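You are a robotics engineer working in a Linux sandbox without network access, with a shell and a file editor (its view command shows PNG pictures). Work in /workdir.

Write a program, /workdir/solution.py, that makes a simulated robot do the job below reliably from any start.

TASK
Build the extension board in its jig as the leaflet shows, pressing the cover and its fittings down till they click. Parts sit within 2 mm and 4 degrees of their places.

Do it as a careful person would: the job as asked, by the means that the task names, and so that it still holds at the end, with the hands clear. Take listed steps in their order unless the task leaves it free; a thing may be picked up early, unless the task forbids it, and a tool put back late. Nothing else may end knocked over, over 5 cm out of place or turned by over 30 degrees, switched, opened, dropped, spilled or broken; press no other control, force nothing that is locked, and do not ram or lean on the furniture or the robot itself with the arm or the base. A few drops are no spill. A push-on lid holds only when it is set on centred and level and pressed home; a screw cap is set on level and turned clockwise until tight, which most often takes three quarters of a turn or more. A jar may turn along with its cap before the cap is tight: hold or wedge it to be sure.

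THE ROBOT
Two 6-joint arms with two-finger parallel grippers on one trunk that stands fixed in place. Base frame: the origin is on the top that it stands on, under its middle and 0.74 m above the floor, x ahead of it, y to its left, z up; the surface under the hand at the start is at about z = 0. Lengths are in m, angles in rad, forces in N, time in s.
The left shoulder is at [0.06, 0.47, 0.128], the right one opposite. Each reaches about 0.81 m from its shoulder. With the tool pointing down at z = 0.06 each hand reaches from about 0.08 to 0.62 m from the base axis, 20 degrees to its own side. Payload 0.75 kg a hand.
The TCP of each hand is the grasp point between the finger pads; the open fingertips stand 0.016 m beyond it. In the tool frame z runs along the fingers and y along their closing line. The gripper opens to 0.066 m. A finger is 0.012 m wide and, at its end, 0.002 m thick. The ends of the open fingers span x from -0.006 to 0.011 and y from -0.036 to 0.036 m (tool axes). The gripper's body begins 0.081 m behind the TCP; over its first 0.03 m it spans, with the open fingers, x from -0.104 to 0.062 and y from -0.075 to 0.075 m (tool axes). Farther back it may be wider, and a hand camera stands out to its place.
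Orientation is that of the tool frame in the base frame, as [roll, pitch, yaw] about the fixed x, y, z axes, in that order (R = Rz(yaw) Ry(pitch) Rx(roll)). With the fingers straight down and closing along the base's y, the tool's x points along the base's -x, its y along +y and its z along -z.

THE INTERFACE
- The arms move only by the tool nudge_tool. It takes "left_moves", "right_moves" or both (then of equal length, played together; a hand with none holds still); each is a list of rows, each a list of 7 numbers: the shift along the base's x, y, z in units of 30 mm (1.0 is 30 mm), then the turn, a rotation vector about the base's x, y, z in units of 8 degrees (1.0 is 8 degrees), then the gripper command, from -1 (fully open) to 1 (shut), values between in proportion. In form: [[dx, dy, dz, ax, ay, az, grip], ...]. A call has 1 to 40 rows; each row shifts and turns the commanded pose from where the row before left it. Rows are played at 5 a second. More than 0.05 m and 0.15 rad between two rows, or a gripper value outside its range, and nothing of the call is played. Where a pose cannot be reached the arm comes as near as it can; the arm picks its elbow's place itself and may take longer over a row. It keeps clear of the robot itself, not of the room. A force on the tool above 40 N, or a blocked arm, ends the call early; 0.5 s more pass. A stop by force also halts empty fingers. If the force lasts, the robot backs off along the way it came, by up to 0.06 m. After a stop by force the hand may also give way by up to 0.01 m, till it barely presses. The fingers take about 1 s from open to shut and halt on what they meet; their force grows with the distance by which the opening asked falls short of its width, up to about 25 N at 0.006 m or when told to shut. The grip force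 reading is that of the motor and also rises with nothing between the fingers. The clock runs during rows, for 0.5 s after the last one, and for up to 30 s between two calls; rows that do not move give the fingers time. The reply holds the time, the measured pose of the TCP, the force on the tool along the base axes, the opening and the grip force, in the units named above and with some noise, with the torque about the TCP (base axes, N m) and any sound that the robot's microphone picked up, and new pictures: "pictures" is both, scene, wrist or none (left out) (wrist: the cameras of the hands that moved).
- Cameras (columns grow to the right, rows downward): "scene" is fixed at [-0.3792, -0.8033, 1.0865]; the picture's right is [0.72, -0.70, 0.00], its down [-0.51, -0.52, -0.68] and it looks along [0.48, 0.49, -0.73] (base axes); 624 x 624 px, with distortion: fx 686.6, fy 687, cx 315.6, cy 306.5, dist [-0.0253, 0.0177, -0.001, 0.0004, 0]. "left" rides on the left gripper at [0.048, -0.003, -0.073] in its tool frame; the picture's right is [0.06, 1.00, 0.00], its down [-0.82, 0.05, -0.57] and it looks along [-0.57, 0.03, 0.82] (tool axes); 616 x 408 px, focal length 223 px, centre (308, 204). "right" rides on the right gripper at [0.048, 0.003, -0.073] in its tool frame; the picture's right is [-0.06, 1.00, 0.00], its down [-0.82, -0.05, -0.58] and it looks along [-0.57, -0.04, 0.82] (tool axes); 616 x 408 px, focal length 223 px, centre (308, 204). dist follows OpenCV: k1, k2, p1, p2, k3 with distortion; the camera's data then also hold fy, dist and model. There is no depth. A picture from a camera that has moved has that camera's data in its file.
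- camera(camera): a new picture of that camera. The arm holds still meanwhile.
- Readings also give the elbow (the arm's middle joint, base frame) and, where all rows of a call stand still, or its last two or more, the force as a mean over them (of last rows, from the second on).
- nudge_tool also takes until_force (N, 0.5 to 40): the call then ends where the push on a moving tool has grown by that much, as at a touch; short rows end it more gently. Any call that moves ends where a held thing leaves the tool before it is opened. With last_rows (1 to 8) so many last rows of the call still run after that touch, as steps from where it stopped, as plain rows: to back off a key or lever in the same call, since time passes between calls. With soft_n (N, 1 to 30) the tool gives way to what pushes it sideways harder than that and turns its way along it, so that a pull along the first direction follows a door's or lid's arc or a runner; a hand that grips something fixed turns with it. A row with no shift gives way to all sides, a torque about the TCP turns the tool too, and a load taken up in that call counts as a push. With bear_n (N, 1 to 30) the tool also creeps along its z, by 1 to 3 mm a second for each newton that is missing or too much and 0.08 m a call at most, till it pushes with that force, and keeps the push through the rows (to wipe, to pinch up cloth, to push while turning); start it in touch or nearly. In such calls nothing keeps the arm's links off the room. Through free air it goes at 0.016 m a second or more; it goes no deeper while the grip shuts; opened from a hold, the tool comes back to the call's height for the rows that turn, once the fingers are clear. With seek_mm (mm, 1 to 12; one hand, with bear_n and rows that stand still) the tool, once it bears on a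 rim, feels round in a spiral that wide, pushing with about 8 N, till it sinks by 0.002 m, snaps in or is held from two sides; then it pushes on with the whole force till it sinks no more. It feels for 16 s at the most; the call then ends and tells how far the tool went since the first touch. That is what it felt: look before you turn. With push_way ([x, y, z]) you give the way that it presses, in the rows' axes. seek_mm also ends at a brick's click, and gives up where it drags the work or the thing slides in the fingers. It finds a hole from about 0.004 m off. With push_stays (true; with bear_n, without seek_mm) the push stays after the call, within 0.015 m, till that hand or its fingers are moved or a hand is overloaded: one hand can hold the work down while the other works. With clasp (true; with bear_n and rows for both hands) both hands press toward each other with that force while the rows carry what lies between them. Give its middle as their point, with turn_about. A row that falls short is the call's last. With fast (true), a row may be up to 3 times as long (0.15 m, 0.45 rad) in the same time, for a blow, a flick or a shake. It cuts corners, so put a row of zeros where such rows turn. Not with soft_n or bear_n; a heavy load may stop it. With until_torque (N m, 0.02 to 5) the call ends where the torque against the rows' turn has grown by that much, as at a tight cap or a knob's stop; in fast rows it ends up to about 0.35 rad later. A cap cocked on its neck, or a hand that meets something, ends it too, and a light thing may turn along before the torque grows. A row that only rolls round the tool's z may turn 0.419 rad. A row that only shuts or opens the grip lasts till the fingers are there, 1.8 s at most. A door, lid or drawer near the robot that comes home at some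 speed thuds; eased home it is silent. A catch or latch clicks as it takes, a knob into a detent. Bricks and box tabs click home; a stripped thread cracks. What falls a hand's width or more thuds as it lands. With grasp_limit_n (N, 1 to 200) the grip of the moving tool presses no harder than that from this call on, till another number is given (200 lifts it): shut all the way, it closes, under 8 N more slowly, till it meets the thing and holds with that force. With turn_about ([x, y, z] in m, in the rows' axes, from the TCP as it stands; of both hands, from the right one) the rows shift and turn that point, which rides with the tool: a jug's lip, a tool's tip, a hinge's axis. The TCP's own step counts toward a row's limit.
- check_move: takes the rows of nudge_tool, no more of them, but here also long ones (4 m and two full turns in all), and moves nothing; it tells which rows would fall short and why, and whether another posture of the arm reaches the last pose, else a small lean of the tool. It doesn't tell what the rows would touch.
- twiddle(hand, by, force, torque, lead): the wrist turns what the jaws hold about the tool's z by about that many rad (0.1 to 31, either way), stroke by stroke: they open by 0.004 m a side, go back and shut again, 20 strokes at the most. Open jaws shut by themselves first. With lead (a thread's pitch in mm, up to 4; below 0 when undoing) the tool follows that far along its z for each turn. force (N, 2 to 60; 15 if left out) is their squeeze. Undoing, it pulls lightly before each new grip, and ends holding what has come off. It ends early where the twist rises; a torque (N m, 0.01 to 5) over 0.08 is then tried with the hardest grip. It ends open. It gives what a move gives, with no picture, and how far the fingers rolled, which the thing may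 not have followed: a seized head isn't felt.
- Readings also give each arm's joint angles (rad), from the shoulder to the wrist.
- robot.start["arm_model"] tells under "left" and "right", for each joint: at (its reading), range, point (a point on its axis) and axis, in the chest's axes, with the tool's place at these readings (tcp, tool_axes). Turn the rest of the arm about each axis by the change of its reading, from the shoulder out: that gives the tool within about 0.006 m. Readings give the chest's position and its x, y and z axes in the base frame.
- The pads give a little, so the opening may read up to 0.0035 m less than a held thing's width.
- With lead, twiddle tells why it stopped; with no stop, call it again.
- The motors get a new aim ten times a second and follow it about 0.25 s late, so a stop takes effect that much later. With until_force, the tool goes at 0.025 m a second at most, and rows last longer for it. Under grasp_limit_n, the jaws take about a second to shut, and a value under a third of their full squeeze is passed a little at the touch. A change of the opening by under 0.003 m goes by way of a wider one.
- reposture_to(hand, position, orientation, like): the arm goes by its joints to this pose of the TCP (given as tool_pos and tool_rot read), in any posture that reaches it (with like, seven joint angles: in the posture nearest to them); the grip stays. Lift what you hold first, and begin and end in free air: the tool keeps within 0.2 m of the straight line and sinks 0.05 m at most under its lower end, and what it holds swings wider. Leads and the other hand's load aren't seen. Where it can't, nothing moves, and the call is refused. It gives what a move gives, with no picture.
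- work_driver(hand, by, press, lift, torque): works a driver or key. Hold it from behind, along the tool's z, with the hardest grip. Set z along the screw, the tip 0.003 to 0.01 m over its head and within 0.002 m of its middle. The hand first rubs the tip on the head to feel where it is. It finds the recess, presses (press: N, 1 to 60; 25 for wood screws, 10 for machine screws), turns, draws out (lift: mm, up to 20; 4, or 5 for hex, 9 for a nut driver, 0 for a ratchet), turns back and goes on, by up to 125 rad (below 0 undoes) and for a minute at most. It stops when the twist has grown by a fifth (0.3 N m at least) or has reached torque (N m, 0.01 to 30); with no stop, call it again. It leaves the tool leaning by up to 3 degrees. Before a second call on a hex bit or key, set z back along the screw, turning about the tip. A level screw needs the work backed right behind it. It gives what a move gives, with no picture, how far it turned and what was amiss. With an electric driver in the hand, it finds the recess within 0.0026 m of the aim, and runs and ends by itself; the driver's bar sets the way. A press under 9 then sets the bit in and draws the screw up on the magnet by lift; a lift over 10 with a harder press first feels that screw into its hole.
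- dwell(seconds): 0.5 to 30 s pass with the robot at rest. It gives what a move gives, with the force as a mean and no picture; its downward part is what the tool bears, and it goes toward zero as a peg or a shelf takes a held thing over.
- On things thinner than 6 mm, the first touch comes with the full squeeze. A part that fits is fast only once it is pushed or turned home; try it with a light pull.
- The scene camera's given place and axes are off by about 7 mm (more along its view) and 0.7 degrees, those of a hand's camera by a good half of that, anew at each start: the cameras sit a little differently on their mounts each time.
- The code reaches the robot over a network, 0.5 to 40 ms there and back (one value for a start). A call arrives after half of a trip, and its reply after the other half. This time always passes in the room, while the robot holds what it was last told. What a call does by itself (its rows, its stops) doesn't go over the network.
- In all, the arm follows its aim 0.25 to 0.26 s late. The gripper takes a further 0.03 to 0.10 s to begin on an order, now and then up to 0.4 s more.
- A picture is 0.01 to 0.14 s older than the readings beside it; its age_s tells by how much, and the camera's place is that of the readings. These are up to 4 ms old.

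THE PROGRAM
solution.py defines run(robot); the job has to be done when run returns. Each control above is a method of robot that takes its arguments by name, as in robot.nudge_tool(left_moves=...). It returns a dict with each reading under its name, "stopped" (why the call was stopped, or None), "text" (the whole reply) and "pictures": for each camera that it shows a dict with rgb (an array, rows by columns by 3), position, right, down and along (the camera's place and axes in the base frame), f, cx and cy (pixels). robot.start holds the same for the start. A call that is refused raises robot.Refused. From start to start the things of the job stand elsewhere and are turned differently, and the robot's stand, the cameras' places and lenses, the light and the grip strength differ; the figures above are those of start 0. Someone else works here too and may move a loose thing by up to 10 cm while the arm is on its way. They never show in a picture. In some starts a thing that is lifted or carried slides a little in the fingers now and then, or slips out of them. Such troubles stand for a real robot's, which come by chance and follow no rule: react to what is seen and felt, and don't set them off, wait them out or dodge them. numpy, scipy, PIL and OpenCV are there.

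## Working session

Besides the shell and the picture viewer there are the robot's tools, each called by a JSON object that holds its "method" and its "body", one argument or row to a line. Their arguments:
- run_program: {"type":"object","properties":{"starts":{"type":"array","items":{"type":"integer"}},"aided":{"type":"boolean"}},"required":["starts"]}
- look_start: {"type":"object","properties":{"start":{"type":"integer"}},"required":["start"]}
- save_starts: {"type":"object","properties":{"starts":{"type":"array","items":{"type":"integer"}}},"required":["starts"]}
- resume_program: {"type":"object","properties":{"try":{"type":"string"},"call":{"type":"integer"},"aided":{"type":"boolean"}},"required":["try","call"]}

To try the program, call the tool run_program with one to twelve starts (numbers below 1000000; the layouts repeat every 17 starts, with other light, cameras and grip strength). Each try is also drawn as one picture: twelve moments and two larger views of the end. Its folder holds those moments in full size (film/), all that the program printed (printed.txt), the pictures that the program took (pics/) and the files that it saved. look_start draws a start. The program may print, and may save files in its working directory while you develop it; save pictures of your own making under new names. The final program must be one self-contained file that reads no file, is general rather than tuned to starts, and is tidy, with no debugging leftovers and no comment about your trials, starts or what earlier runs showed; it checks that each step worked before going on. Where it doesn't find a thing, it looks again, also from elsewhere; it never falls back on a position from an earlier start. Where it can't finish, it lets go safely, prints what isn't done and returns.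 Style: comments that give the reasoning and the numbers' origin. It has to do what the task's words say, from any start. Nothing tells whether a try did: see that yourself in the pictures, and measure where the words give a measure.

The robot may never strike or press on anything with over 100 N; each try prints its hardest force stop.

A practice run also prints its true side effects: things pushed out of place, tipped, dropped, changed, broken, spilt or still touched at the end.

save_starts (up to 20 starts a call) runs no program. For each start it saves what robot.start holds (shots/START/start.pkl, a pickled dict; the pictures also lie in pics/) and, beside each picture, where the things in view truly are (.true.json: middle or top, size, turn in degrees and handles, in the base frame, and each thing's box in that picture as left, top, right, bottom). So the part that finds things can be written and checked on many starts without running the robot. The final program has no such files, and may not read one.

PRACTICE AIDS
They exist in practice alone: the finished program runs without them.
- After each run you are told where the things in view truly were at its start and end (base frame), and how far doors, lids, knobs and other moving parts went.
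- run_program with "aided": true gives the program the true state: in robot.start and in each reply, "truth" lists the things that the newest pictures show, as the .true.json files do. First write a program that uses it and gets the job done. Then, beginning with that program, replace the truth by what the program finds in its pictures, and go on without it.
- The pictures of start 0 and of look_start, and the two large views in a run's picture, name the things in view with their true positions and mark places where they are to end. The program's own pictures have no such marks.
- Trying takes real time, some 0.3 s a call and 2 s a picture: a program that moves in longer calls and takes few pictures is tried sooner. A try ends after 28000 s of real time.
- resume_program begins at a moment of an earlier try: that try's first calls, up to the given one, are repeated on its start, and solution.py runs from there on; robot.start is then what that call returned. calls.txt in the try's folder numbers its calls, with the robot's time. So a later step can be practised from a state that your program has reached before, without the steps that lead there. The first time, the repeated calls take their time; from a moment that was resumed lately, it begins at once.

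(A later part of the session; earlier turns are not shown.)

```bash
cd /workdir && cat ev.sh; ls runs | tail -20; cat lg.py; cat src/j_lookout.py
```

```text
#!/bin/bash
# ev.sh RUNPREFIX : events of each start
for d in /workdir/runs/$1*; do echo "## $(basename $d) $(grep -c '==' $d/trace.txt) steps, last: $(grep '==' $d/trace.txt | tail -1) $(tail -1 $d/trace.txt) $(cat $d/printed.txt | head -2 | cut -c1-150)"; grep -E "^[0-9]+ (EV|lost)|Error|^  File" $d/trace.txt | grep -v "${3:-zzzz}" | cut -c1-150 | head -${2:-14}; done
020_start20
021_start17
021_start18
021_start19
021_start20
022_start17
022_start19
022_start20
022_start21
022_start22
022_start23
023_start22
024_start19
024_start20
024_start22
024_start24
024_start25
024_start26
024_start27
024_start28
"""lg.py RUN from to [name]: readings per call"""
import sys; from rv import *
L=dev.load(sys.argv[1]); nm=sys.argv[4] if len(sys.argv)>4 else None
for i in range(int(sys.argv[2]),int(sys.argv[3])+1):
    n,k,r,note=L[i]; h='left' if 'left_moves' in k else 'right'; rows=np.array(k[h+'_moves'])
    P=np.array(r[h+'_tool_pos'])*1000
    ts=[(t['centre'],t['yaw'],t['tilt']) for t in r.get('truth') or () if nm and nm in t['name']]
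    ts=ts and min(ts,key=lambda t:np.linalg.norm(1000*np.array(t[0])-P))
    print(i,note[1],len(rows),(rows[:,:3].sum(0)*30).round(1),P.round(1),r[h+'_contact_force'],round(r[h+'_finger_gap']*1000,1),r.get('heard') or '',ts or '')
from i_search import *
#<
LOG = []  #dev
# ---------------------------------------------------------------------------------------------
# Keeping track: every picture confirms, moves, adds or removes things, and adds to the calibration.
# ---------------------------------------------------------------------------------------------

def about_middle(rest, angle):
    """The change of a thing's pose that turns it on the spot."""
    return inv(rest.T) @ flat(0, 0, 0, angle) @ rest.T


def turned_like(kind, T, model):
    """Of the poses that cannot be told from T, the one nearest to `model`."""
    yaw, step = yaw_of(inv(T) @ model), 2 * np.pi / kind.turns
    return T @ flat(0, 0, 0, yaw if kind.turns == ROUND else step * round(yaw / step))


Find = collections.namedtuple("Find", "merit rest fit lead askew")


def best_of(finds):
    """A plain face matches anything of its colour, so the finds with more edges are preferred."""
    most = max(find.fit.count for find in finds)
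    return max(finds, key=lambda find: find.merit - find.fit.quality * (1 - np.sqrt(find.fit.count / most)))


class Lookout:
    def __init__(self, arms, room):
        self.arms, self.room, self.calibration = arms, room, Calibration(arms)
        self.jig = self.board = None  # the jig, and the frame in which the parts have their places
        self.play = np.eye(4)         # between the two: the shell lies loosely between the stops
        self.tied = False             # whether both arms know the jig well enough to fit it unsought
        self.fallen = set()           # the kinds of which one may lie any way up

    def calibrate(self, view, fit, landmark):
        self.calibration.add(view, fit, landmark)
        if self.jig:
            self.set_board(self.calibration.jig, self.calibration.jig @ self.play)
        for thing in self.room.things:
            if thing.sighting:
                self.put_down(thing)
        for arm in self.arms:
            arm.carry_along()

    def set_board(self, jig, board):
        self.jig.T, self.board = jig, board
        for thing in self.room.built():
            thing.T = board @ thing.seat

    def put_down(self, thing):
        """Sets a thing's pose from its sighting, sliding it along the line of sight onto its support."""
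        arm, q, seen = thing.sighting
        camera = arm.tool_at(q) @ arm.mount
        T, eye = camera @ seen, camera[:3, 3]
        if thing.doubt is None:
            middle = carry(T, Z * min(thing.kind.top, 20))
            foot = self.room.height(T[None, :3, 3], thing.kind)[0]
            shift = (middle - eye) * (foot - T[2, 3]) / (middle - eye)[2]
            T = flat(*(T[:3, 3] + shift), yaw_of(T))
        thing.T = T

    def see_fingers(self, arm):
        view, seen = arm.view(fingers=True), inv(arm.mount)
        fit = fit_body(view, finger_body(arm.gap), seen, 2 * self.calibration.doubt(view, seen, "fingers"))
        if fit.quality > 0.45:
            self.calibrate(view, fit, "fingers")

    def rests(self, kind):
        return rests_of(kind) if kind in self.fallen else rests_of(kind)[:1]

    def askew(self, rest, T):
        """Whether a thing may lie tilted at this pose: on its side, or fallen against another."""
        kind = rest.kind
        return not rest.upright or kind in self.fallen and (
            self.room.obstacles(self.room.loose(kind)).gaps(carry(T, load_points(kind)))[1:] < 3).any()

    def fit_near(self, search, rest, T, askew):
        """Fits the edges of a thing that the search has placed at T, right to within 3 px."""
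        view, kind = search.view, rest.kind
        seen, height = inv(view.camera) @ T, (T @ inv(rest.T))[2, 3]
        give = (5, 8) if askew else (0.5, 0.5) if height > 1 else (0.2, 0.2)  # in height and in tilt
        turn = 1 if kind.turns == ROUND and rest.upright else 20
        # Only large things show their distance better than the calibration knows it.
        doubt = (self.calibration.doubt(view, seen) * (2 if kind.gauge or kind is LEAFLET else 0.3)
                 + reframe(inv(rest.T), spread((30, 30, give[0]), (give[1], give[1], turn))))
        points = carry(inv(rest.T), rest.probes)
        points = points[view.shows(view.project(carry(seen, points))) | (np.arange(PROBES) % 20 == 0)]
        J = np.transpose([(view.project(carry(seen @ from_twist(step), points))
                           - view.project(carry(seen, points))).ravel() / 1e-4 for step in 1e-4 * np.eye(6)])
        slack = max(3, 1.5 * view.f / np.linalg.norm(seen[:3, 3]))
        doubt = np.linalg.inv(np.linalg.inv(doubt) + J.T @ J / len(points) / slack ** 2)
        starts = [T]
        if askew:
            # It may lean on something, and then lies higher and nearer along the line of sight.
            middle, lying = carry(T, points.mean(0)), T
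            for _ in range(3):
                sight = middle - view.camera[:3, 3]
                rise = carry(lying, points.mean(0))[2] - middle[2]
                lying = self.room.dropped(kind, pose(sight * rise / sight[2]) @ T)
            starts.append(lying)
        return max((fit_body(view, kind.body, inv(view.camera) @ start, doubt, search.scene) for start in starts),
                   key=lambda fit: fit.quality)

    def fit_again(self, search, thing):
        """One picture says little about a tilted thing along its line of sight; earlier ones fill in."""
        view = search.view
        seen = inv(view.camera) @ thing.T
        doubt = 2 * reframe(inv(thing.T), thing.doubt) + self.calibration.doubt(view, seen)
        return fit_body(view, thing.kind.body, seen, doubt, search.scene)

    def appraise(self, search, rest, score, T, known=None):
        """Fits a thing at those turns that leave its outline alike. Returns the best, if it convinces.

        If it is a `known` thing, what earlier pictures have told of its turn and its tilt counts too.
        """
        kind, askew, lead = rest.kind, self.askew(rest, T), known.lead if known else 0
        count = (4 if kind is SOCKET and abs(rest.T[2, 2]) > 0.9
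                 else 2 if kind in (JIG, SHELL, COVER, SWITCH) and rest.upright else 1)
        fits = [self.fit_near(search, rest, T @ about_middle(rest, 2 * np.pi * k / count), askew) for k in range(count)]
        if known and known.doubt is not None and askew:
            fits[0] = max((self.fit_again(search, known), 0.05), (fits[0], 0), key=lambda e: e[0].quality + e[1])[0]
        merits = [fit.quality * np.sqrt(fit.count) for fit in fits] + [0]
        merits[0] += lead
        fit, lead = fits[np.argmax(merits[:-1])], np.diff(sorted(merits))[-1]
        # The limits lie between the values of true things and of what they can be mistaken for.
        least, total = {JIG: 0.35, FUSE: 0.45, BLOCK: 0.4}.get(kind, 0.3), 0.8
        if kind in STRIPS.values():  # thin, and its brass glints; only the tab tells which one it is
            least, total = 0.12, 0.62 if kind is STRIPS["black"] else 0.45
            tab = search.view.project(carry(fit.T, kind.grip_at + [[x, 0, z] for x in (-4, 0, 4) for z in (0, 4)]))
            match = likeness(search.view.sample(tab[None])[0], kind.mesh.colours[-1], search.view.ceiling, 0.14, 0.3, 2)
            if (match * search.view.shows(tab)).mean() < 0.35:
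                least = np.inf
        if known:  # it has passed them before
            least, total = 0.7 * least, total - 0.1
        good = fit.quality > least and score + fit.quality > total and (kind is not JIG or lead > 1)
        LOG.append(['fit' if good else 'reject', kind.name, rests_of(kind).index(rest), score, fit.quality, fit.count, lead, T[:3, 3]])  #dev
        # Most things stand upright, so another rest has to match clearly better.
        return Find(score + fit.quality + 0.05 * rest.upright, rest, fit, lead, askew) if good else None

    def adopt(self, search, thing, find):
        view, kind, fit = search.view, thing.kind, find.fit
        seen = turned_like(kind, fit.T, inv(view.camera) @ thing.T) if find.rest.upright else fit.T
        thing.rest, thing.lead = find.rest, find.lead
        thing.doubt = reframe(view.camera @ fit.T, fit.doubt) if find.askew else None
        thing.distance, thing.merit = np.linalg.norm(seen[:3, 3]), max(thing.merit, find.merit)
        thing.confirmed = view, find.merit
        search.explain([(kind.mesh, seen)])
        if kind is JIG:
            self.calibrate(view, fit, "jig")
            return
        thing.sighting = view.arm, view.q, seen
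        self.put_down(thing)
        if kind.gauge and not find.askew and thing.T[2, 3] < 1 and fit.quality > 0.45 and fit.count > 40:
            self.calibrate(view, fit, "table")

    def check(self, search, thing, closely):
        """Looks for a known thing near its place. It is forgotten if that place is plainly empty."""
        view, rest, kind = search.view, thing.rest, thing.kind
        place, seen = rest.place(thing.T)[None], inv(view.camera) @ thing.T
        in_sight, clear = search.pixels(rest, place)[1][0, :PROBES].mean(), command(view.camera, place, rest.radius)[0]
        if in_sight > 0.2 and clear > 0:
            error = np.sqrt(np.trace(self.calibration.doubt(view, seen, "jig")[:3, :3])) if self.jig else 20
            within, finds = min(6 + 1.5 * error + thing.distance / 80 + 6 * (thing.doubt is not None), 40), []
            score, share, T = search.locate(rest, min(0.8 * in_sight, 0.6), thing.T, within)
            shift = np.linalg.norm((rest.place(T) - place[0])[:2]) if score > 0.15 else np.inf
            there = shift < 2.5 * within
            if there:
                found = inv(view.camera) @ T
                if shift < 5 and score > 0.4:
                    seen = found
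                if share > 0.3 and (closely or shift > 8 or score < 0.4 or kind.radius > 100
                                    or np.linalg.norm(found[:3, 3]) < 0.85 * thing.distance):
                    finds.append(self.appraise(search, rest, score, T, thing))
                    there = score > 0.5
            if kind.grips and kind.radius > 80 and (closely or score < 0.5):
                # A long part that has been moved along itself still half matches at its old place.
                other_score, share, T = search.locate(rest, 0.35)
                if other_score > max(score + 0.1, 0.4) and share > 0.3:
                    finds.append(self.appraise(search, rest, other_score, T))
            if closely and kind in self.fallen:  # from afar, its way up and its turn may have been mistaken
                for other in rests_of(kind):
                    score, share, T = search.locate(other, 0.6, flat(*place[0]) @ other.T, within, any_turn=True)
                    if score > 0.25:
                        finds.append(self.appraise(search, other, score, T))
            if any(finds):
                return self.adopt(search, thing, best_of([find for find in finds if find]))
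            if not there and in_sight > 0.7 and clear > 0.7 and kind is not JIG:
                probes = carry(seen @ inv(rest.T), rest.probes)
                if (view.cast(search.scene, view.project(probes))[1] > probes[:, 2] - 12).mean() > 0.8:
                    LOG.append(['lost', kind.name, score, share, thing.T[:3, 3]])  #dev
                    return self.room.things.remove(thing)
        search.explain([(kind.mesh, seen)])

    def discover(self, search, kind):
        """Looks for a thing that is not known yet, and tells whether one was found."""
        least_share, finds = 0.3 if kind is LEAFLET else 0.5 if kind.radius > 100 else 0.75, []
        for rest in self.rests(kind):
            tried = []
            for _ in range(3 if rest.upright else 2):
                score, share, T = search.locate(rest, least_share, tried=tried)
                if score < 0.25:
                    break
                tried.append(T)
                find = share >= least_share and self.appraise(search, rest, score, T)
                # One more than there should be is either one that has been moved, or the truer find.
                if find and (sum(thing.kind is kind for thing in self.room.things) < COUNTS[kind] or any(
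                        np.linalg.norm((thing.T - T)[:2, 3]) < 130 or thing.merit < find.merit
                        for thing in self.room.loose(kind))):
                    finds.append(find)
                    break
        if not finds:
            return False
        find = best_of(finds)
        thing = Thing(find.rest, search.view.camera @ find.fit.T)
        # Two parts cannot fill the same space: the one that matches this picture better is kept.
        for other in [other for other in self.room.things if other.seat is None and overlap(thing, other)]:
            if other.confirmed[0] is search.view and other.confirmed[1] >= find.merit:
                return False
            LOG.append(['lost to overlap', other.kind.name, other.T[:3, 3]])  #dev
            self.room.things.remove(other)
        LOG.append(['new', kind.name, rests_of(kind).index(find.rest), find.merit, thing.T[:3, 3]])  #dev
        self.room.things.append(thing)
        if kind is JIG:
            self.jig, self.calibration.state[-3:] = thing, (*thing.T[:2, 3], yaw_of(thing.T))
        self.adopt(search, thing, find)
        return True

    def register(self, view):
        """Fits the jig with all that is built into it, then the board alone. These poses, unlike the
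        calibration's, hold to a few tenths of a millimetre near where the hand is now."""
        built, seen = self.room.built(), inv(view.camera) @ self.calibration.jig
        board = [(thing.kind.mesh, thing.seat) for thing in built]
        fit = fit_body(view, JIG.body + [(mesh, self.play @ seat) for mesh, seat in board], seen,
                       2 * self.calibration.doubt(view, seen, "jig"), self.scene(view, built + [self.jig]))
        trace('reg', fit.quality, fit.count, tw(inv(seen) @ fit.T))  #dev
        if fit.quality < 0.3 or fit.count < 40:
            return False
        self.calibrate(view, fit, "jig")
        self.set_board(view.camera @ fit.T, view.camera @ fit.T @ self.play)
        if board:
            alone = fit_body(view, board, fit.T @ self.play, spread((0.6, 0.6, 0.3), (0.2, 0.1, 0.25)),
                             self.scene(view, built))
            play = inv(fit.T) @ alone.T
            trace('board', alone.quality, alone.count, tw(play))  #dev
            if alone.quality > 0.3 and alone.count > 100:
                self.play = flat(*np.clip(play[:2, 3], -1.5, 1.5), 0, yaw_of(play))
                self.set_board(self.jig.T, view.camera @ alone.T)
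        return True

    def scene(self, view, without):
        return [(thing.kind.mesh, inv(view.camera) @ thing.T) for thing in self.room.things if thing not in without]

    def see_in_hand(self, arm, pushed=False):
        """Measures the held part's pose in the tool, and tells how well the picture matches it.

        The camera cannot tell a part that hangs lower from one shifted toward it. But its weight only
        lets a part sink and pivot between the pads; it is shifted only when it has been `pushed`.
        """
        view, thing = arm.view(), arm.held[0]
        kind, tips = thing.kind, inv(arm.mount @ arm.anchor) @ pose(FINGERTIP)
        up = arm.tool[2, :3]
        grip = tips @ pose(turn=rot(Y * np.arctan2(-up[0], -up[2])))  # y between the pads, z downward
        if arm.gap < 20:  # between close fingers, a part's top lies in their shadow
            view.toplight = 0.1
        pivot = 5 if pushed or kind.radius > 80 else 1
        held, slid = (fit_body(view, kind.body, arm.anchor, reframe(grip, doubt), self.scene(view, [thing]))
                      for doubt in (spread((0.4, 0.3, 0.2), (0.2, 0.3, 0.6)),
                                    spread((2 if pushed else 0.3, 0.3, 3), (0.3, pivot, 0.7))))
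        trace('hand', held.quality, slid.quality, held.count, tw(inv(arm.anchor @ grip) @ held.T @ grip), tw(inv(arm.anchor @ grip) @ slid.T @ grip), arm.gap)  #dev
        if slid.quality > max(held.quality + 0.1, 0.3):
            trace('EV slid')  #dev
            arm.anchor, held = slid.T, slid
        arm.held = thing, arm.mount @ (held.T if held.quality > 0.25 else arm.anchor)
        arm.carry_along()
        trace('truth', truth_of(thing, arm.reply))  #dev
        return held.quality

    def in_place(self, view, thing):
        """Whether a picture shows a part at its seat or on its catch, and not better somewhere beside."""
        self.register(view)
        kind, seen = thing.kind, inv(view.camera) @ thing.T
        # A part that has caught on a rim has one end up by its depth.
        tilt = min(np.degrees(kind.depth / kind.radius), 12)
        there, beside = (fit_body(view, kind.body, seen, doubt, self.scene(view, [thing])) for doubt in (
            spread((0.5, 0.5, 0.7), (0.4, min(tilt / 12, 0.4), 0.4)), spread((3, 1.5, 4), (4, tilt / 2, tilt / 3))))
        off = np.abs(carry(inv(seen) @ beside.T, kind.mesh.corners) - kind.mesh.corners).max(0)
        trace('seat', kind.name, there.quality, beside.quality, there.count, off, tw(inv(seen) @ there.T), tw(inv(seen) @ beside.T))  #dev
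        trace('truth', truth_of(thing, view.arm.reply))  #dev
        best = beside if (off < [3, 3, kind.proud if kind.clicks else 3]).all() else there
        return best.count > 20 and best.quality > max(beside.quality - 0.05, 0.2 if kind in STRIPS.values() else 0.3)

    def observe(self, view, target=None):
        search, kinds = Search(view, self.room), SOUGHT
        if self.tied:
            if command(view.camera, self.jig.T[None, :3, 3], JIG.radius) > 0:
                self.register(view)
            search.explain([(thing.kind.mesh, inv(view.camera) @ thing.T) for thing in [self.jig] + self.room.built()])
            kinds = [kind for kind in SOUGHT if kind is not JIG]
        for kind in kinds:
            for thing in sorted(self.room.loose(kind), key=lambda thing: thing is target):
                self.check(search, thing, thing is target)
            for _ in range(COUNTS[kind] - sum(thing.kind is kind for thing in self.room.built())):
                if kind in (JIG, LEAFLET) and self.room.loose(kind) or not self.discover(search, kind):
                    break
        for entry in LOG: trace(*entry)  #dev
        LOG.clear()  #dev
        return search
```

```bash
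cd /workdir && bash ev.sh 024 2>&1 | cut -c1-200; echo; grep -n "== socket" runs/024_start26/trace.txt | head
```

```text
## 024_start19 17 steps, last: 386 == end 942.90 387 end 82.22 
286 lost to overlap pilot lens [343.6 258.7 0.0]
291 lost to overlap pilot lens [342.3 257.7 0.0]
293 lost to overlap pilot lens [343.1 259.2 0.0]
294 EV setback switch hover the pictures disagree about the switch
356 lost fuse holder 0.48 1.00 [364.1 171.0 0.0]
356 EV setback fuse holder close the fuse holder is not where it was
## 024_start20 17 steps, last: 409 == end 998.30 410 end 83.03 
73 EV seek hand): it sank and bears again, or i (0.00 -0.00 -0.01)
75 EV adrift [-0.7 13.3 16.2 0.6 -1.8 -0.1]
182 lost socket -0.32 0.72 [584.3 -252.5 0.0]
182 EV setback socket close the socket is not where it was
230 EV slid
262 EV slid
313 lost to overlap pilot lens [411.0 325.2 0.0]
320 lost to overlap pilot lens [412.1 323.7 0.0]
322 EV setback switch hover the pictures disagree about the switch
## 024_start22 17 steps, last: 370 == end 965.40 371 end 75.53 
57 EV seek hand): it sank and bears again, or i (0.00 -0.00 -0.01)
59 EV adrift [-0.4 10.5 15.3 2.0 -3.2 -4.8]
171 EV seek hand): it sank and bears again, or i (0.00 -0.00 -0.01)
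173 EV adrift [0.1 12.4 18.0 0.5 -3.2 -1.0]
268 EV setback switch hover the pictures disagree about the switch
281 EV setback switch hover the pictures disagree about the switch
## 024_start24 17 steps, last: 393 == end 947.10 394 end 93.33 
185 EV setback socket open the socket had to be put down and taken another way
303 EV setback switch close the pictures disagree about the switch
## 024_start25 15 steps, last: 370 == end 849.50 371 end 67.02 
245 EV seek hand): it sank and bears again, or i (-0.00 -0.00 -0.01)
247 EV adrift [0.2 12.0 15.8 0.3 -1.1 -0.0]
## 024_start26 14 steps, last: 242 == end 575.70 243 end 106.26 Stopped because the pictures disagree about the socket. Not built in: socket, socket, socket, socket, switch, pilot lens, fuse holder
27 lost black strip 0.13 1.00 [198.7 -373.1 5.0]
43 EV slid
81 EV slid
82 EV slid
192 EV setback socket descend something is in the way of the right hand
193 EV adrift [7.4 82.1 84.8 6.5 -189.8 50.4]
199 EV setback socket descend something is in the way of the right hand
200 EV adrift [4.0 56.0 26.6 -3.5 -93.3 26.3]
203 EV adrift [28.4 100.4 82.3 -9.4 -174.0 14.6]
204 EV adrift [31.1 100.6 80.6 -10.6 -174.2 16.8]
205 EV adrift [30.6 98.3 80.8 -9.5 -174.0 16.5]
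206 EV adrift [30.2 98.6 80.0 -10.3 -174.2 14.5]
207 EV adrift [31.9 98.9 79.8 -10.3 -174.4 20.4]
208 EV adrift [31.2 98.7 79.5 -10.4 -173.9 20.1]
## 024_start27 16 steps, last: 388 == end 906.30 389 end 71.19 
202 EV setback socket descend something is in the way of the right hand
203 EV adrift [-5.6 9.7 -0.7 3.0 -2.6 -4.1]
221 EV seek None (-0.00 -0.00 0.00)
223 EV adrift [6.1 3.5 -18.4 4.3 -6.5 4.8]
257 EV seek hand): it sank and bears again, or i (-0.00 -0.00 -0.01)
259 EV adrift [0.5 10.5 25.0 -2.3 -6.5 -0.2]
## 024_start28 17 steps, last: 408 == end 1050.90 409 end 89.39 
37 EV slid
50 EV seek None (0.00 -0.00 -0.00)
52 EV adrift [-1.3 2.9 21.2 -1.9 -7.9 -9.9]
164 EV seek and): it sank and bears again, or is (-0.00 0.00 -0.00)
166 EV adrift [-0.3 14.1 17.5 1.2 -2.1 0.6]
169 lost socket -0.59 1.00 [526.7 -360.9 0.0]
169 EV setback socket close the socket is not where it was
220 EV seek None (-0.00 -0.00 0.00)
222 EV adrift [-4.2 2.3 -14.9 -6.0 -6.8 -3.9]
315 EV setback switch verify the switch does not lie in its place

413:187 == socket 575.70
427:192 == socket 575.70
443:199 == socket 575.70
476:211 == socket 575.70
508:223 == socket 575.70
520:230 == socket 575.70
```

```bash
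cd /workdir && sed -n 405,540p runs/024_start26/trace.txt | cut -c1-190; cat src/f_arm.py
```

```text
177 over [-0.4 -0.2 13.4 0.1 -0.0 0.2]
179 in [0.1 -0.0 2.2 0.3 0.1 -0.0] () [-1.0 2.6 -0.3 0.2 0.0 0.4]
181 reg 0.31 1995 [-0.7 0.3 0.2 -0.0 0.2 0.1]
181 board 0.26 1742 [0.4 -0.5 0.2 0.0 0.0 0.2]
181 seat cover 0.44 0.45 913 [1.3 0.3 2.1] [1.1 -0.2 1.2 0.0 -0.2 -0.0] [1.2 -0.1 1.3 -0.0 -0.4 -0.1]
181 truth [-1.2 2.1 0.8 0.1 0.0 0.2]
183 home [-0.6 -0.2 -0.9] 0.08
185 press 3 [-15.5 0.7 0.6] (snap)
187 == socket 575.70
187 plan socket right 4.63 52 [203.4 -446.4 0.0] [0.0 -8.6 -26.1 -14.1 14.1 89.2] [200.3 61.9 39.3]
188 fit strip stand 0 0.58 0.72 879 259.14 [231.0 -281.8 0.0]
188 fit socket 0 0.81 0.86 140 6.04 [203.5 -446.3 0.0]
188 reject fuse holder 0 0.30 0.20 30 1.09 [188.5 -471.9 0.0]
188 plan socket right 4.50 52 [203.5 -446.6 0.0] [0.0 -8.6 -26.1 -14.1 14.1 89.2] [200.2 61.5 39.0]
189 fit strip stand 0 0.25 0.71 762 278.71 [240.7 -286.0 0.0]
189 fit socket 0 0.83 0.83 169 10.11 [202.8 -446.9 0.0]
189 reject fuse holder 0 0.30 0.08 42 0.53 [161.9 -441.0 0.0]
189 plan socket right 4.69 52 [203.5 -446.6 0.0] [0.0 -8.6 -26.1 -14.1 14.1 89.2] [200.2 61.5 39.0]
190 home [2.1 2.1 -24.7] 0.45
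191 home [6.5 6.7 -34.4] 0.73
192 home [6.0 9.0 -44.5] 0.83
192 EV setback socket descend something is in the way of the right hand
192 == socket 575.70
193 EV adrift [7.4 82.1 84.8 6.5 -189.8 50.4]
194 fit strip stand 0 0.70 0.70 747 297.95 [230.4 -279.5 0.0]
194 reject fuse holder 0 0.43 0.36 20 1.59 [184.5 -472.0 0.0]
194 plan socket right 5.09 52 [203.6 -446.6 0.0] [0.0 -10.0 -25.6 -18.8 18.8 88.6] [200.3 61.6 39.0]
195 fit strip stand 0 0.38 0.71 802 318.16 [238.9 -283.6 0.0]
195 fit socket 0 0.87 0.84 139 13.84 [202.6 -447.4 0.0]
195 plan socket right 4.09 52 [203.7 -446.5 0.0] [0.0 -10.0 -25.6 -18.8 18.8 88.6] [200.3 61.6 39.0]
196 fit strip stand 0 0.51 0.39 666 328.19 [228.4 -287.5 0.0]
196 fit socket 0 0.85 0.81 183 18.13 [203.2 -446.4 0.0]
196 reject fuse holder 0 0.32 0.07 48 0.50 [163.7 -501.2 0.0]
196 plan socket right 4.09 52 [203.8 -446.6 0.0] [0.0 -10.0 -25.6 -18.8 18.8 88.6] [200.3 61.6 39.0]
197 home [0.4 2.0 -11.4] 0.27
198 home [4.8 4.7 -21.1] 0.48
199 home [4.8 4.6 -21.1] 0.48
199 EV setback socket descend something is in the way of the right hand
199 == socket 575.70
200 EV adrift [4.0 56.0 26.6 -3.5 -93.3 26.3]
201 fit strip stand 0 0.66 0.71 815 348.33 [230.7 -283.1 0.0]
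201 plan socket right 7.59 52 [203.8 -446.6 0.0] [0.0 -4.3 -28.9 -23.5 -23.5 -87.8] [200.3 61.6 39.0]
202 fit socket 0 0.93 0.85 179 21.76 [202.8 -446.5 0.0]
202 plan socket right 6.78 52 [203.6 -445.6 0.0] [0.0 -4.3 -28.9 -23.5 -23.5 -87.8] [200.3 61.5 39.0]
203 EV adrift [28.4 100.4 82.3 -9.4 -174.0 14.6]
203 fit socket 0 0.93 0.83 186 25.33 [202.7 -446.2 0.0]
203 plan socket right 6.77 52 [203.7 -445.4 0.0] [0.0 -4.3 -28.9 -23.5 -23.5 -87.8] [200.3 61.5 39.0]
204 EV adrift [31.1 100.6 80.6 -10.6 -174.2 16.8]
204 fit socket 0 0.94 0.84 186 29.05 [203.1 -445.3 0.0]
204 plan socket right 6.79 52 [203.7 -445.4 0.0] [0.0 -4.3 -28.9 -23.5 -23.5 -87.8] [200.2 61.5 39.0]
205 EV adrift [30.6 98.3 80.8 -9.5 -174.0 16.5]
205 fit socket 0 0.93 0.84 187 32.69 [203.3 -446.2 0.0]
205 plan socket right 6.67 52 [203.8 -445.5 0.0] [0.0 -4.3 -28.9 -23.5 -23.5 -87.8] [200.3 61.5 39.0]
206 EV adrift [30.2 98.6 80.0 -10.3 -174.2 14.5]
206 fit socket 0 0.92 0.84 186 36.42 [203.1 -446.5 0.0]
206 plan socket right 6.78 52 [203.8 -445.4 0.0] [0.0 -4.3 -28.9 -23.5 -23.5 -87.8] [200.3 61.6 39.0]
207 EV adrift [31.9 98.9 79.8 -10.3 -174.4 20.4]
207 fit socket 0 0.93 0.84 187 40.05 [203.5 -446.1 0.0]
207 plan socket right 6.77 52 [203.8 -445.5 0.0] [0.0 -4.3 -28.9 -23.5 -23.5 -87.8] [200.3 61.6 39.0]
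208 EV adrift [31.2 98.7 79.5 -10.4 -173.9 20.1]
208 fit socket 0 0.92 0.85 187 43.70 [202.6 -446.0 0.0]
208 plan socket right 6.65 52 [203.9 -445.5 0.0] [0.0 -4.3 -28.9 -23.5 -23.5 -87.8] [200.3 61.6 39.0]
209 EV adrift [30.0 99.1 79.0 -9.6 -174.2 15.8]
209 fit socket 0 0.93 0.85 188 47.33 [203.0 -445.8 0.0]
209 plan socket right 6.66 52 [203.9 -445.5 0.0] [0.0 -4.3 -28.9 -23.5 -23.5 -87.8] [200.3 61.6 39.0]
210 EV adrift [30.1 99.5 78.8 -9.7 -174.4 16.1]
210 fit socket 0 0.93 0.85 189 50.97 [203.8 -446.3 0.0]
210 plan socket right 6.65 52 [203.9 -445.5 0.0] [0.0 -4.3 -28.9 -23.5 -23.5 -87.8] [200.3 61.6 39.0]
211 EV adrift [30.2 99.2 78.5 -9.9 -174.0 15.6]
211 fit socket 0 0.93 0.85 189 54.65 [204.2 -445.4 0.0]
211 EV setback socket close the pictures disagree about the socket
211 == socket 575.70
213 plan socket right 7.04 52 [204.0 -445.4 0.0] [0.0 -8.6 -26.1 -14.1 14.1 89.2] [200.3 61.6 39.0]
214 fit strip stand 0 0.59 0.72 874 369.68 [232.2 -281.0 0.0]
214 fit socket 0 0.82 0.84 140 58.37 [202.1 -446.8 0.0]
214 reject fuse holder 0 0.28 0.23 28 1.22 [184.7 -467.4 0.0]
214 plan socket right 7.43 52 [203.4 -446.5 0.0] [0.0 -8.6 -26.1 -14.1 14.1 89.2] [200.3 61.6 39.0]
215 fit strip stand 0 0.47 0.70 741 388.67 [232.0 -285.9 0.0]
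215 fit socket 0 0.87 0.81 176 62.67 [203.0 -448.0 0.0]
215 plan socket right 7.64 52 [203.6 -446.7 0.0] [0.0 -4.3 -28.9 -23.5 -23.5 -87.8] [200.3 61.6 39.0]
216 fit socket 0 0.92 0.86 170 66.24 [203.7 -446.3 0.0]
216 plan socket right 6.79 52 [203.8 -445.3 0.0] [0.0 -4.3 -28.9 -23.5 -23.5 -87.8] [200.3 61.6 39.0]
217 EV adrift [31.1 130.6 88.7 -8.7 -208.1 33.1]
217 fit socket 0 0.92 0.86 181 69.91 [203.5 -446.1 0.0]
217 plan socket right 6.65 52 [203.8 -445.4 0.0] [0.0 -4.3 -28.9 -23.5 -23.5 -87.8] [200.3 61.6 39.0]
218 EV adrift [31.4 129.4 88.6 -10.0 -208.5 28.5]
218 fit socket 0 0.93 0.85 181 73.59 [203.4 -445.7 0.0]
218 plan socket right 6.67 52 [203.8 -445.3 0.0] [0.0 -4.3 -28.9 -23.5 -23.5 -87.8] [200.3 61.6 39.0]
219 EV adrift [32.0 130.0 87.6 -10.1 -208.1 30.5]
219 fit socket 0 0.92 0.85 182 77.33 [203.6 -446.1 0.0]
219 plan socket right 6.70 52 [203.8 -445.3 0.0] [0.0 -4.3 -28.9 -23.5 -23.5 -87.8] [200.3 61.6 39.0]
220 EV adrift [32.0 130.6 86.9 -10.2 -208.1 32.2]
220 fit socket 0 0.91 0.86 182 81.06 [203.5 -445.2 0.0]
220 plan socket right 6.69 52 [203.8 -445.3 -0.0] [0.0 -4.3 -28.9 -23.5 -23.5 -87.8] [200.3 61.6 39.0]
221 EV adrift [32.6 130.2 85.7 -10.3 -206.5 31.6]
221 fit socket 0 0.91 0.85 182 84.78 [203.7 -446.0 0.0]
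221 plan socket right 6.76 52 [203.7 -445.4 0.0] [0.0 -4.3 -28.9 -23.5 -23.5 -87.8] [200.3 61.6 39.0]
222 EV adrift [31.9 130.4 85.3 -10.4 -206.3 31.9]
222 fit socket 0 0.94 0.86 183 88.60 [202.8 -445.5 0.0]
222 plan socket right 6.77 52 [203.7 -445.4 0.0] [0.0 -4.3 -28.9 -23.5 -23.5 -87.8] [200.3 61.6 39.0]
223 EV adrift [31.9 130.3 84.6 -10.4 -205.5 31.4]
223 fit socket 0 0.93 0.85 183 92.23 [202.6 -446.1 0.0]
223 EV setback socket close the pictures disagree about the socket
223 == socket 575.70
225 plan socket right 7.22 52 [203.8 -445.4 0.0] [0.0 -8.6 -26.1 -14.1 14.1 89.2] [200.3 61.6 39.0]
226 fit strip stand 0 0.55 0.72 871 409.88 [230.7 -278.9 0.0]
226 fit socket 0 0.85 0.86 140 96.02 [203.2 -447.2 0.0]
226 plan socket right 7.79 52 [203.4 -446.5 0.0] [0.0 -8.6 -26.1 -14.1 14.1 89.2] [200.3 61.6 39.0]
227 fit strip stand 0 0.32 0.71 767 429.65 [240.3 -285.7 0.0]
227 fit socket 0 0.88 0.82 172 100.23 [202.6 -446.9 0.0]
227 plan socket right 7.49 52 [203.4 -446.5 0.0] [0.0 -8.6 -26.1 -14.1 14.1 89.2] [200.3 61.6 39.0]
228 home [0.2 0.2 -22.6] 0.12
229 home [7.3 6.3 -31.3] 1.00
230 home [4.8 7.7 -39.1] 0.76
230 EV setback socket descend something is in the way of the right hand
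230 == socket 575.70
231 EV adrift [8.6 68.5 75.3 8.7 -173.8 38.4]
232 fit strip stand 0 0.73 0.72 781 449.75 [231.5 -278.5 0.0]
232 reject fuse holder 0 0.35 0.32 22 1.51 [184.6 -471.6 0.0]
232 plan socket right 7.86 52 [203.4 -446.5 0.0] [0.0 -4.3 -28.9 -23.5 -23.5 -87.8] [200.3 61.6 39.0]
233 fit socket 0 0.93 0.84 180 103.75 [203.6 -445.6 0.0]
233 plan socket right 6.71 52 [203.9 -445.1 0.0] [0.0 -4.3 -28.9 -23.5 -23.5 -87.8] [200.3 61.6 39.0]
234 EV adrift [29.6 116.2 88.3 -5.8 -204.9 18.8]
234 fit socket 0 0.93 0.85 185 107.55 [203.4 -445.6 0.0]
234 plan socket right 6.87 52 [203.6 -445.1 0.0] [0.0 -4.3 -28.9 -23.5 -23.5 -87.8] [200.3 61.6 39.0]
235 EV adrift [30.8 114.8 88.4 -5.9 -203.7 19.4]
235 fit socket 0 0.93 0.85 185 111.33 [202.9 -445.8 0.0]
235 plan socket right 6.81 52 [203.6 -445.1 0.0] [0.0 -4.3 -28.9 -23.5 -23.5 -87.8] [200.3 61.6 39.0]
236 EV adrift [29.1 115.4 87.7 -5.0 -204.1 17.1]
236 fit socket 0 0.94 0.85 185 115.04 [203.8 -445.4 0.0]
236 plan socket right 6.80 52 [203.6 -445.1 0.0] [0.0 -4.3 -28.9 -23.5 -23.5 -87.8] [200.3 61.6 39.0]
237 EV adrift [29.7 115.4 87.0 -5.0 -203.4 16.7]
237 fit socket 0 0.94 0.85 186 118.75 [202.6 -445.9 0.0]
237 plan socket right 6.81 52 [203.7 -445.1 0.0] [0.0 -4.3 -28.9 -23.5 -23.5 -87.8] [200.3 61.6 39.0]
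238 EV adrift [30.9 114.7 87.0 -5.7 -203.6 20.5]
238 fit socket 0 0.94 0.85 185 122.43 [203.6 -445.9 0.0]
from e_kinematics import *
#<
# ---------------------------------------------------------------------------------------------
# One arm. Its joints are springs with friction, so each is aimed beyond its goal by its sag and by
# what friction holds back. Rows only shift the robot's aim, so `aim` is an estimate of it, which
# every miss corrects.
# ---------------------------------------------------------------------------------------------

DESCENT = np.array([1, 1, 1, 0, -1, 1])                 # the way each joint turns in a fine approach
STIFFNESS = np.array([43, 265, 227, 78, 37, 10]) * 1e3  # N mm per rad
WIDEST = 66                                             # mm between the open fingers


class Setback(Exception):
    """A step did not go as planned; the job recovers and tries that step again."""


def sag(q):
    """How far the weight of upper arm, forearm and hand turns the joints from their aim."""
    upper, fore, hand = np.sin(np.cumsum(q[[1, 2, 4]]) + [0.2, 0, 0])
    return np.array([0, 17 * upper + 9 * fore + 4 * hand, 12 * fore, 0, 5 * hand, 0]) / 1000


def aim_for(q, ways):
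    """The aim that brings the joints to q, turning these ways. Friction grows with the load."""
    friction = np.array([4, 3, 5, 2, 1.5, 6]) / 1000 + np.abs(sag(q)) * [0, 0.45, 0.25, 0, 0, 0]
    return q - sag(q) + ways * friction


def finger_body(gap):
    return [(mesh, pose(Y * side * gap / 2)) for side, mesh in FINGERS.items()]


def carriage_corners(gap, side):
    """The bracket that joins a finger to the gripper's rail, in the tool's frame."""
    outline = ((17, -38), (25.5, -47), (29, -56), (22, -66), (-24, -66), (-19, -38))
    return np.array([[x, side * (gap / 2 + y), z] for x, z in outline for y in (4.5, 35)])


class Arm:
    def __init__(self, robot, hand):
        self.robot, self.hand = robot, hand
        self.side = 1 if hand == "left" else -1
        self.shoulder = np.array([60.0, 470 * self.side, 128])
        self.offsets = np.zeros(6)  # the true angles less the read ones
        self.stand = np.eye(4)      # how the whole arm is tilted and raised over the table
        self.ways = np.zeros(6)     # the way in which each joint has turned last
        self.adrift = False         # whether the robot has changed its aim by itself
        self.opening, self.heard = WIDEST, ""
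        self.held, self.width = None, 0  # (thing, its pose in the tool), and the gap that it leaves
        self.anchor = None               # its pose in the camera as it was taken, or after a slide
        self.mishaps = []                # the tool's poses at the setbacks of the present step
        self.read(robot.start)
        self.aim = self.q - sag(self.q)
        picture = robot.start["pictures"][hand]
        axes = Rotation.from_matrix(np.transpose([picture[name] for name in ("right", "down", "along")]))
        self.mount = inv(self.tool) @ pose(1000 * np.array(picture["position"]), axes.as_matrix())

    def read(self, reply):
        turn = Rotation.from_euler("xyz", reply[self.hand + "_tool_rot"]).as_matrix()
        # The joint angles are read in coarse steps; the tool's pose gives them more finely.
        self.q = inverse(self.shoulder, pose(1000 * np.array(reply[self.hand + "_tool_pos"]), turn))
        self.gap = 1000 * reply[self.hand + "_finger_gap"]
        self.reply = reply

    def tool_at(self, q, screws=None):
        return self.stand @ forward(self.shoulder, q + self.offsets, screws)

    @property
    def tool(self):
        return self.tool_at(self.q)

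    def carry_along(self):
        if self.held:
            thing, in_tool = self.held
            thing.T = self.tool @ in_tool

    def joints(self, T):
        """The readings at which the tool truly has this pose, with the wrist's roll wrapped."""
        return wrap(inverse(self.shoulder, inv(self.stand) @ T) - self.offsets)

    def spare(self, T):
        """The least angle by which a joint could still turn at this pose; negative out of reach."""
        q = self.joints(T)
        return min((q - LOWEST).min(), (HIGHEST - q).min())

    def within_reach(self, T, reach=592):
        """The pose, drawn level toward the shoulder if the wrist would be farther than `reach`."""
        wrist = T[:3, 3] - HAND * T[:3, 2] - self.shoulder
        share = np.sqrt(max(reach ** 2 - wrist[2] ** 2, 1)) / np.hypot(*wrist[:2])
        return pose(wrist * [1, 1, 0] * min(share - 1, 0)) @ T

    def holds(self):
        """Whether the thing that was taken is still between the fingers."""
        return self.held is not None and abs(self.gap - self.width) < 4

    def nudge(self, rows, picture=False, **options):
        """Plays rows of [shift, turn] in the robot's units and tells why they were stopped, if so."""
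        grip = float(np.clip(1 - 2 * self.opening / WIDEST, -1, 1))
        self.read(self.robot.nudge_tool(**{self.hand + "_moves": [[*row, grip] for row in rows]},
                                        pictures="wrist" if picture else "none", **options))
        self.carry_along()
        self.heard += " " + (self.reply.get("heard") or "")
        return self.reply["stopped"]

    def play(self, aims, rest=0, picture=False):
        """Plays one row for each aim and `rest` still ones."""
        rows, before = [], forward(self.shoulder, self.aim)
        for aim in list(aims) + [aims[-1] if len(aims) else self.aim] * rest:
            self.aim, after = aim, forward(self.shoulder, aim)
            shift, turn = (after - before)[:3, 3], rotvec(after[:3, :3] @ before[:3, :3].T)
            count = 1 + int(max(np.linalg.norm(shift) / 48, np.linalg.norm(turn) / 0.145))  # a row's limits
            rows += [np.r_[shift / 30 / count, turn / (8 * DEG) / count].tolist()] * count
            before = after
        for first in range(0, len(rows), 40):
            why = self.nudge(rows[first:first + 40], picture and first + 40 >= len(rows))
            if why:
                # The robot now aims at where it was stopped, and the arm settles round that.
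                self.nudge([[0] * 6] * 4)
                self.aim, self.ways, self.adrift = self.q - sag(self.q), np.zeros(6), True
                raise Setback(f"the {self.hand} arm was {why}")
            if self.held and not self.holds():
                self.adrift = True
                raise Setback(f"the {self.hand} hand has lost its load")

    def learn(self, wanted, share):
        """Friction explains a miss of 0.02 rad at most; more than that is a touch."""
        self.aim = self.aim - share * np.clip(wrap(wanted - self.q), -0.02, 0.02)

    def follow(self, path, picture=False):
        """Moves through free air along joint angles, a row for each. It ends 2 mm or so off."""
        aims = []
        for before, q in zip([self.q, *path], path):
            self.ways = np.where(np.abs(q - before) > 0.002, np.sign(q - before), self.ways)
            aims.append(aim_for(q, self.ways))
        self.play(aims, 1 + picture, picture)
        if self.adrift or np.abs(wrap(path[-1] - self.q)).max() > 0.08:
            trace('EV adrift', 1000 * wrap(path[-1] - self.q))  #dev
            self.aim, self.adrift = aim_for(self.q, self.ways), False
        else:
            self.learn(path[-1], 0.3)

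    def line(self, goal, step):
        """Joint angles along the straight way to a pose, `step` mm or 4 degrees apart."""
        start = self.tool
        shift, turn = (goal - start)[:3, 3], rotvec(goal[:3, :3] @ start[:3, :3].T)
        count = int(max(np.linalg.norm(shift) / step, np.linalg.norm(turn) / (4 * DEG))) + 1
        path = [self.joints(pose(start[:3, 3] + share * shift, rot(share * turn) @ start[:3, :3]))
                for share in np.arange(1, count + 1) / count]
        return np.unwrap([self.q] + path, axis=0)[1:]

    def move(self, goal, step=10, picture=False):
        self.follow(self.line(goal, step), picture)

    def home_in(self, goal, tolerance, point=FINGERTIP):
        """Brings `point` of the tool to within `tolerance` mm of the upright line through its place.

        Small corrections are lost in the friction, but a whole approach repeats to 1 mm or better.
        So the aim backs off upward and sideways till every joint has turned round, and comes again.
        """
        q, self.ways = self.joints(goal), DESCENT
        end = forward(self.shoulder, aim_for(q, DESCENT))
        back = 20 * Z + 0.016 * np.cross(end[:3, 3] - self.shoulder, Z)
        stuck = 0
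        for tries in range(9):
            self.play([inverse(self.shoulder, self.within_reach(pose(share * back) @ end, 603))
                       for share in (1, 1, 0.65, 0.38, 0.18, 0.06, 0)], 1)
            self.learn(q, max(0.7 - 0.15 * tries, 0.4))  # later misses are mostly scatter
            miss = carry(goal, point) - carry(self.tool, point)
            turn = np.linalg.norm(rotvec(goal[:3, :3] @ self.tool[:3, :3].T) * [0.5, 0.5, 1])
            trace('home', miss, turn / DEG)  #dev
            if max(np.hypot(*miss[:2]), abs(miss[2]) - 2, turn / (0.7 * DEG)) < tolerance + 0.07 * tries:
                break
            stuck = stuck + 1 if miss[2] < -2.5 else 0
            if stuck == 3:
                self.adrift = True
                raise Setback(f"something is in the way of the {self.hand} hand")

    def lower(self, depth):
        """Goes straight down by `depth` mm and tells how many are left if something stops it.

        The aim leads by 6 mm at most, which presses with about 5 N.
        """
        top, start, asked, went = self.tool[2, 3], forward(self.shoulder, self.aim), 0, 0
        while depth - went > 0.4 and asked - went < 4.5:
            step = min(depth - went + 0.2, 6 - (asked - went))
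            sunk = asked + np.linspace(0, step, int(step / 1.5) + 2)[1:]
            self.play([inverse(self.shoulder, pose(-Z * s) @ start) for s in sunk], 1)
            asked, went = asked + step, top - self.tool[2, 3]
        return depth - went

    def seek(self):
        """Has the robot feel round for the hole under the held part and push the part down it."""
        why = self.nudge([[0] * 6] * 2, bear_n=5, seek_mm=4, push_way=[0, 0, -1])
        trace('EV seek', why and why[24:60], self.reply.get(f'the {self.hand} tool went since the first touch'))  #dev
        self.aim, self.ways, self.adrift = self.q, np.zeros(6), True

    def pushed(self, aim, force):
        """An aim changed so that the joints' springs add a force straight down at the fingertips."""
        screws = []
        tip = carry(self.tool_at(self.q, screws), FINGERTIP)
        return aim + np.array(screws) @ np.r_[-Z, np.cross(tip, -Z)] * force / STIFFNESS

    def grip(self, opening, picture=False):
        """The fingers take a second for their whole way and may start late; a row lasts 0.2 s."""
        rows = 2 + int(5 * abs(opening - self.opening) / WIDEST)
        self.opening = opening
        self.play([], rows, picture)

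    def view(self, fingers=False):
        """A picture from here, less what the gripper hides (but for `fingers`, its blades)."""
        if self.hand not in (self.reply.get("pictures") or ()):
            self.play([], 1, picture=True)
        view = View(self.reply["pictures"][self.hand], self.tool @ self.mount)
        view.arm, view.q = self, self.q
        mask = np.zeros(view.hidden.shape, np.uint8)
        hulls = [carriage_corners(self.gap, side) for side in FINGERS]
        if not fingers:
            hulls += [carry(place, mesh.corners) for mesh, place in finger_body(self.gap)]
        for corners in hulls:
            uv = np.clip(view.project(carry(inv(self.mount), corners)), -3000, 3000)
            cv2.fillConvexPoly(mask, cv2.convexHull(uv.round().astype(np.int32)), 1)
        view.hidden = cv2.dilate(mask, np.ones((5, 5), np.uint8)) > 0
        return view
```

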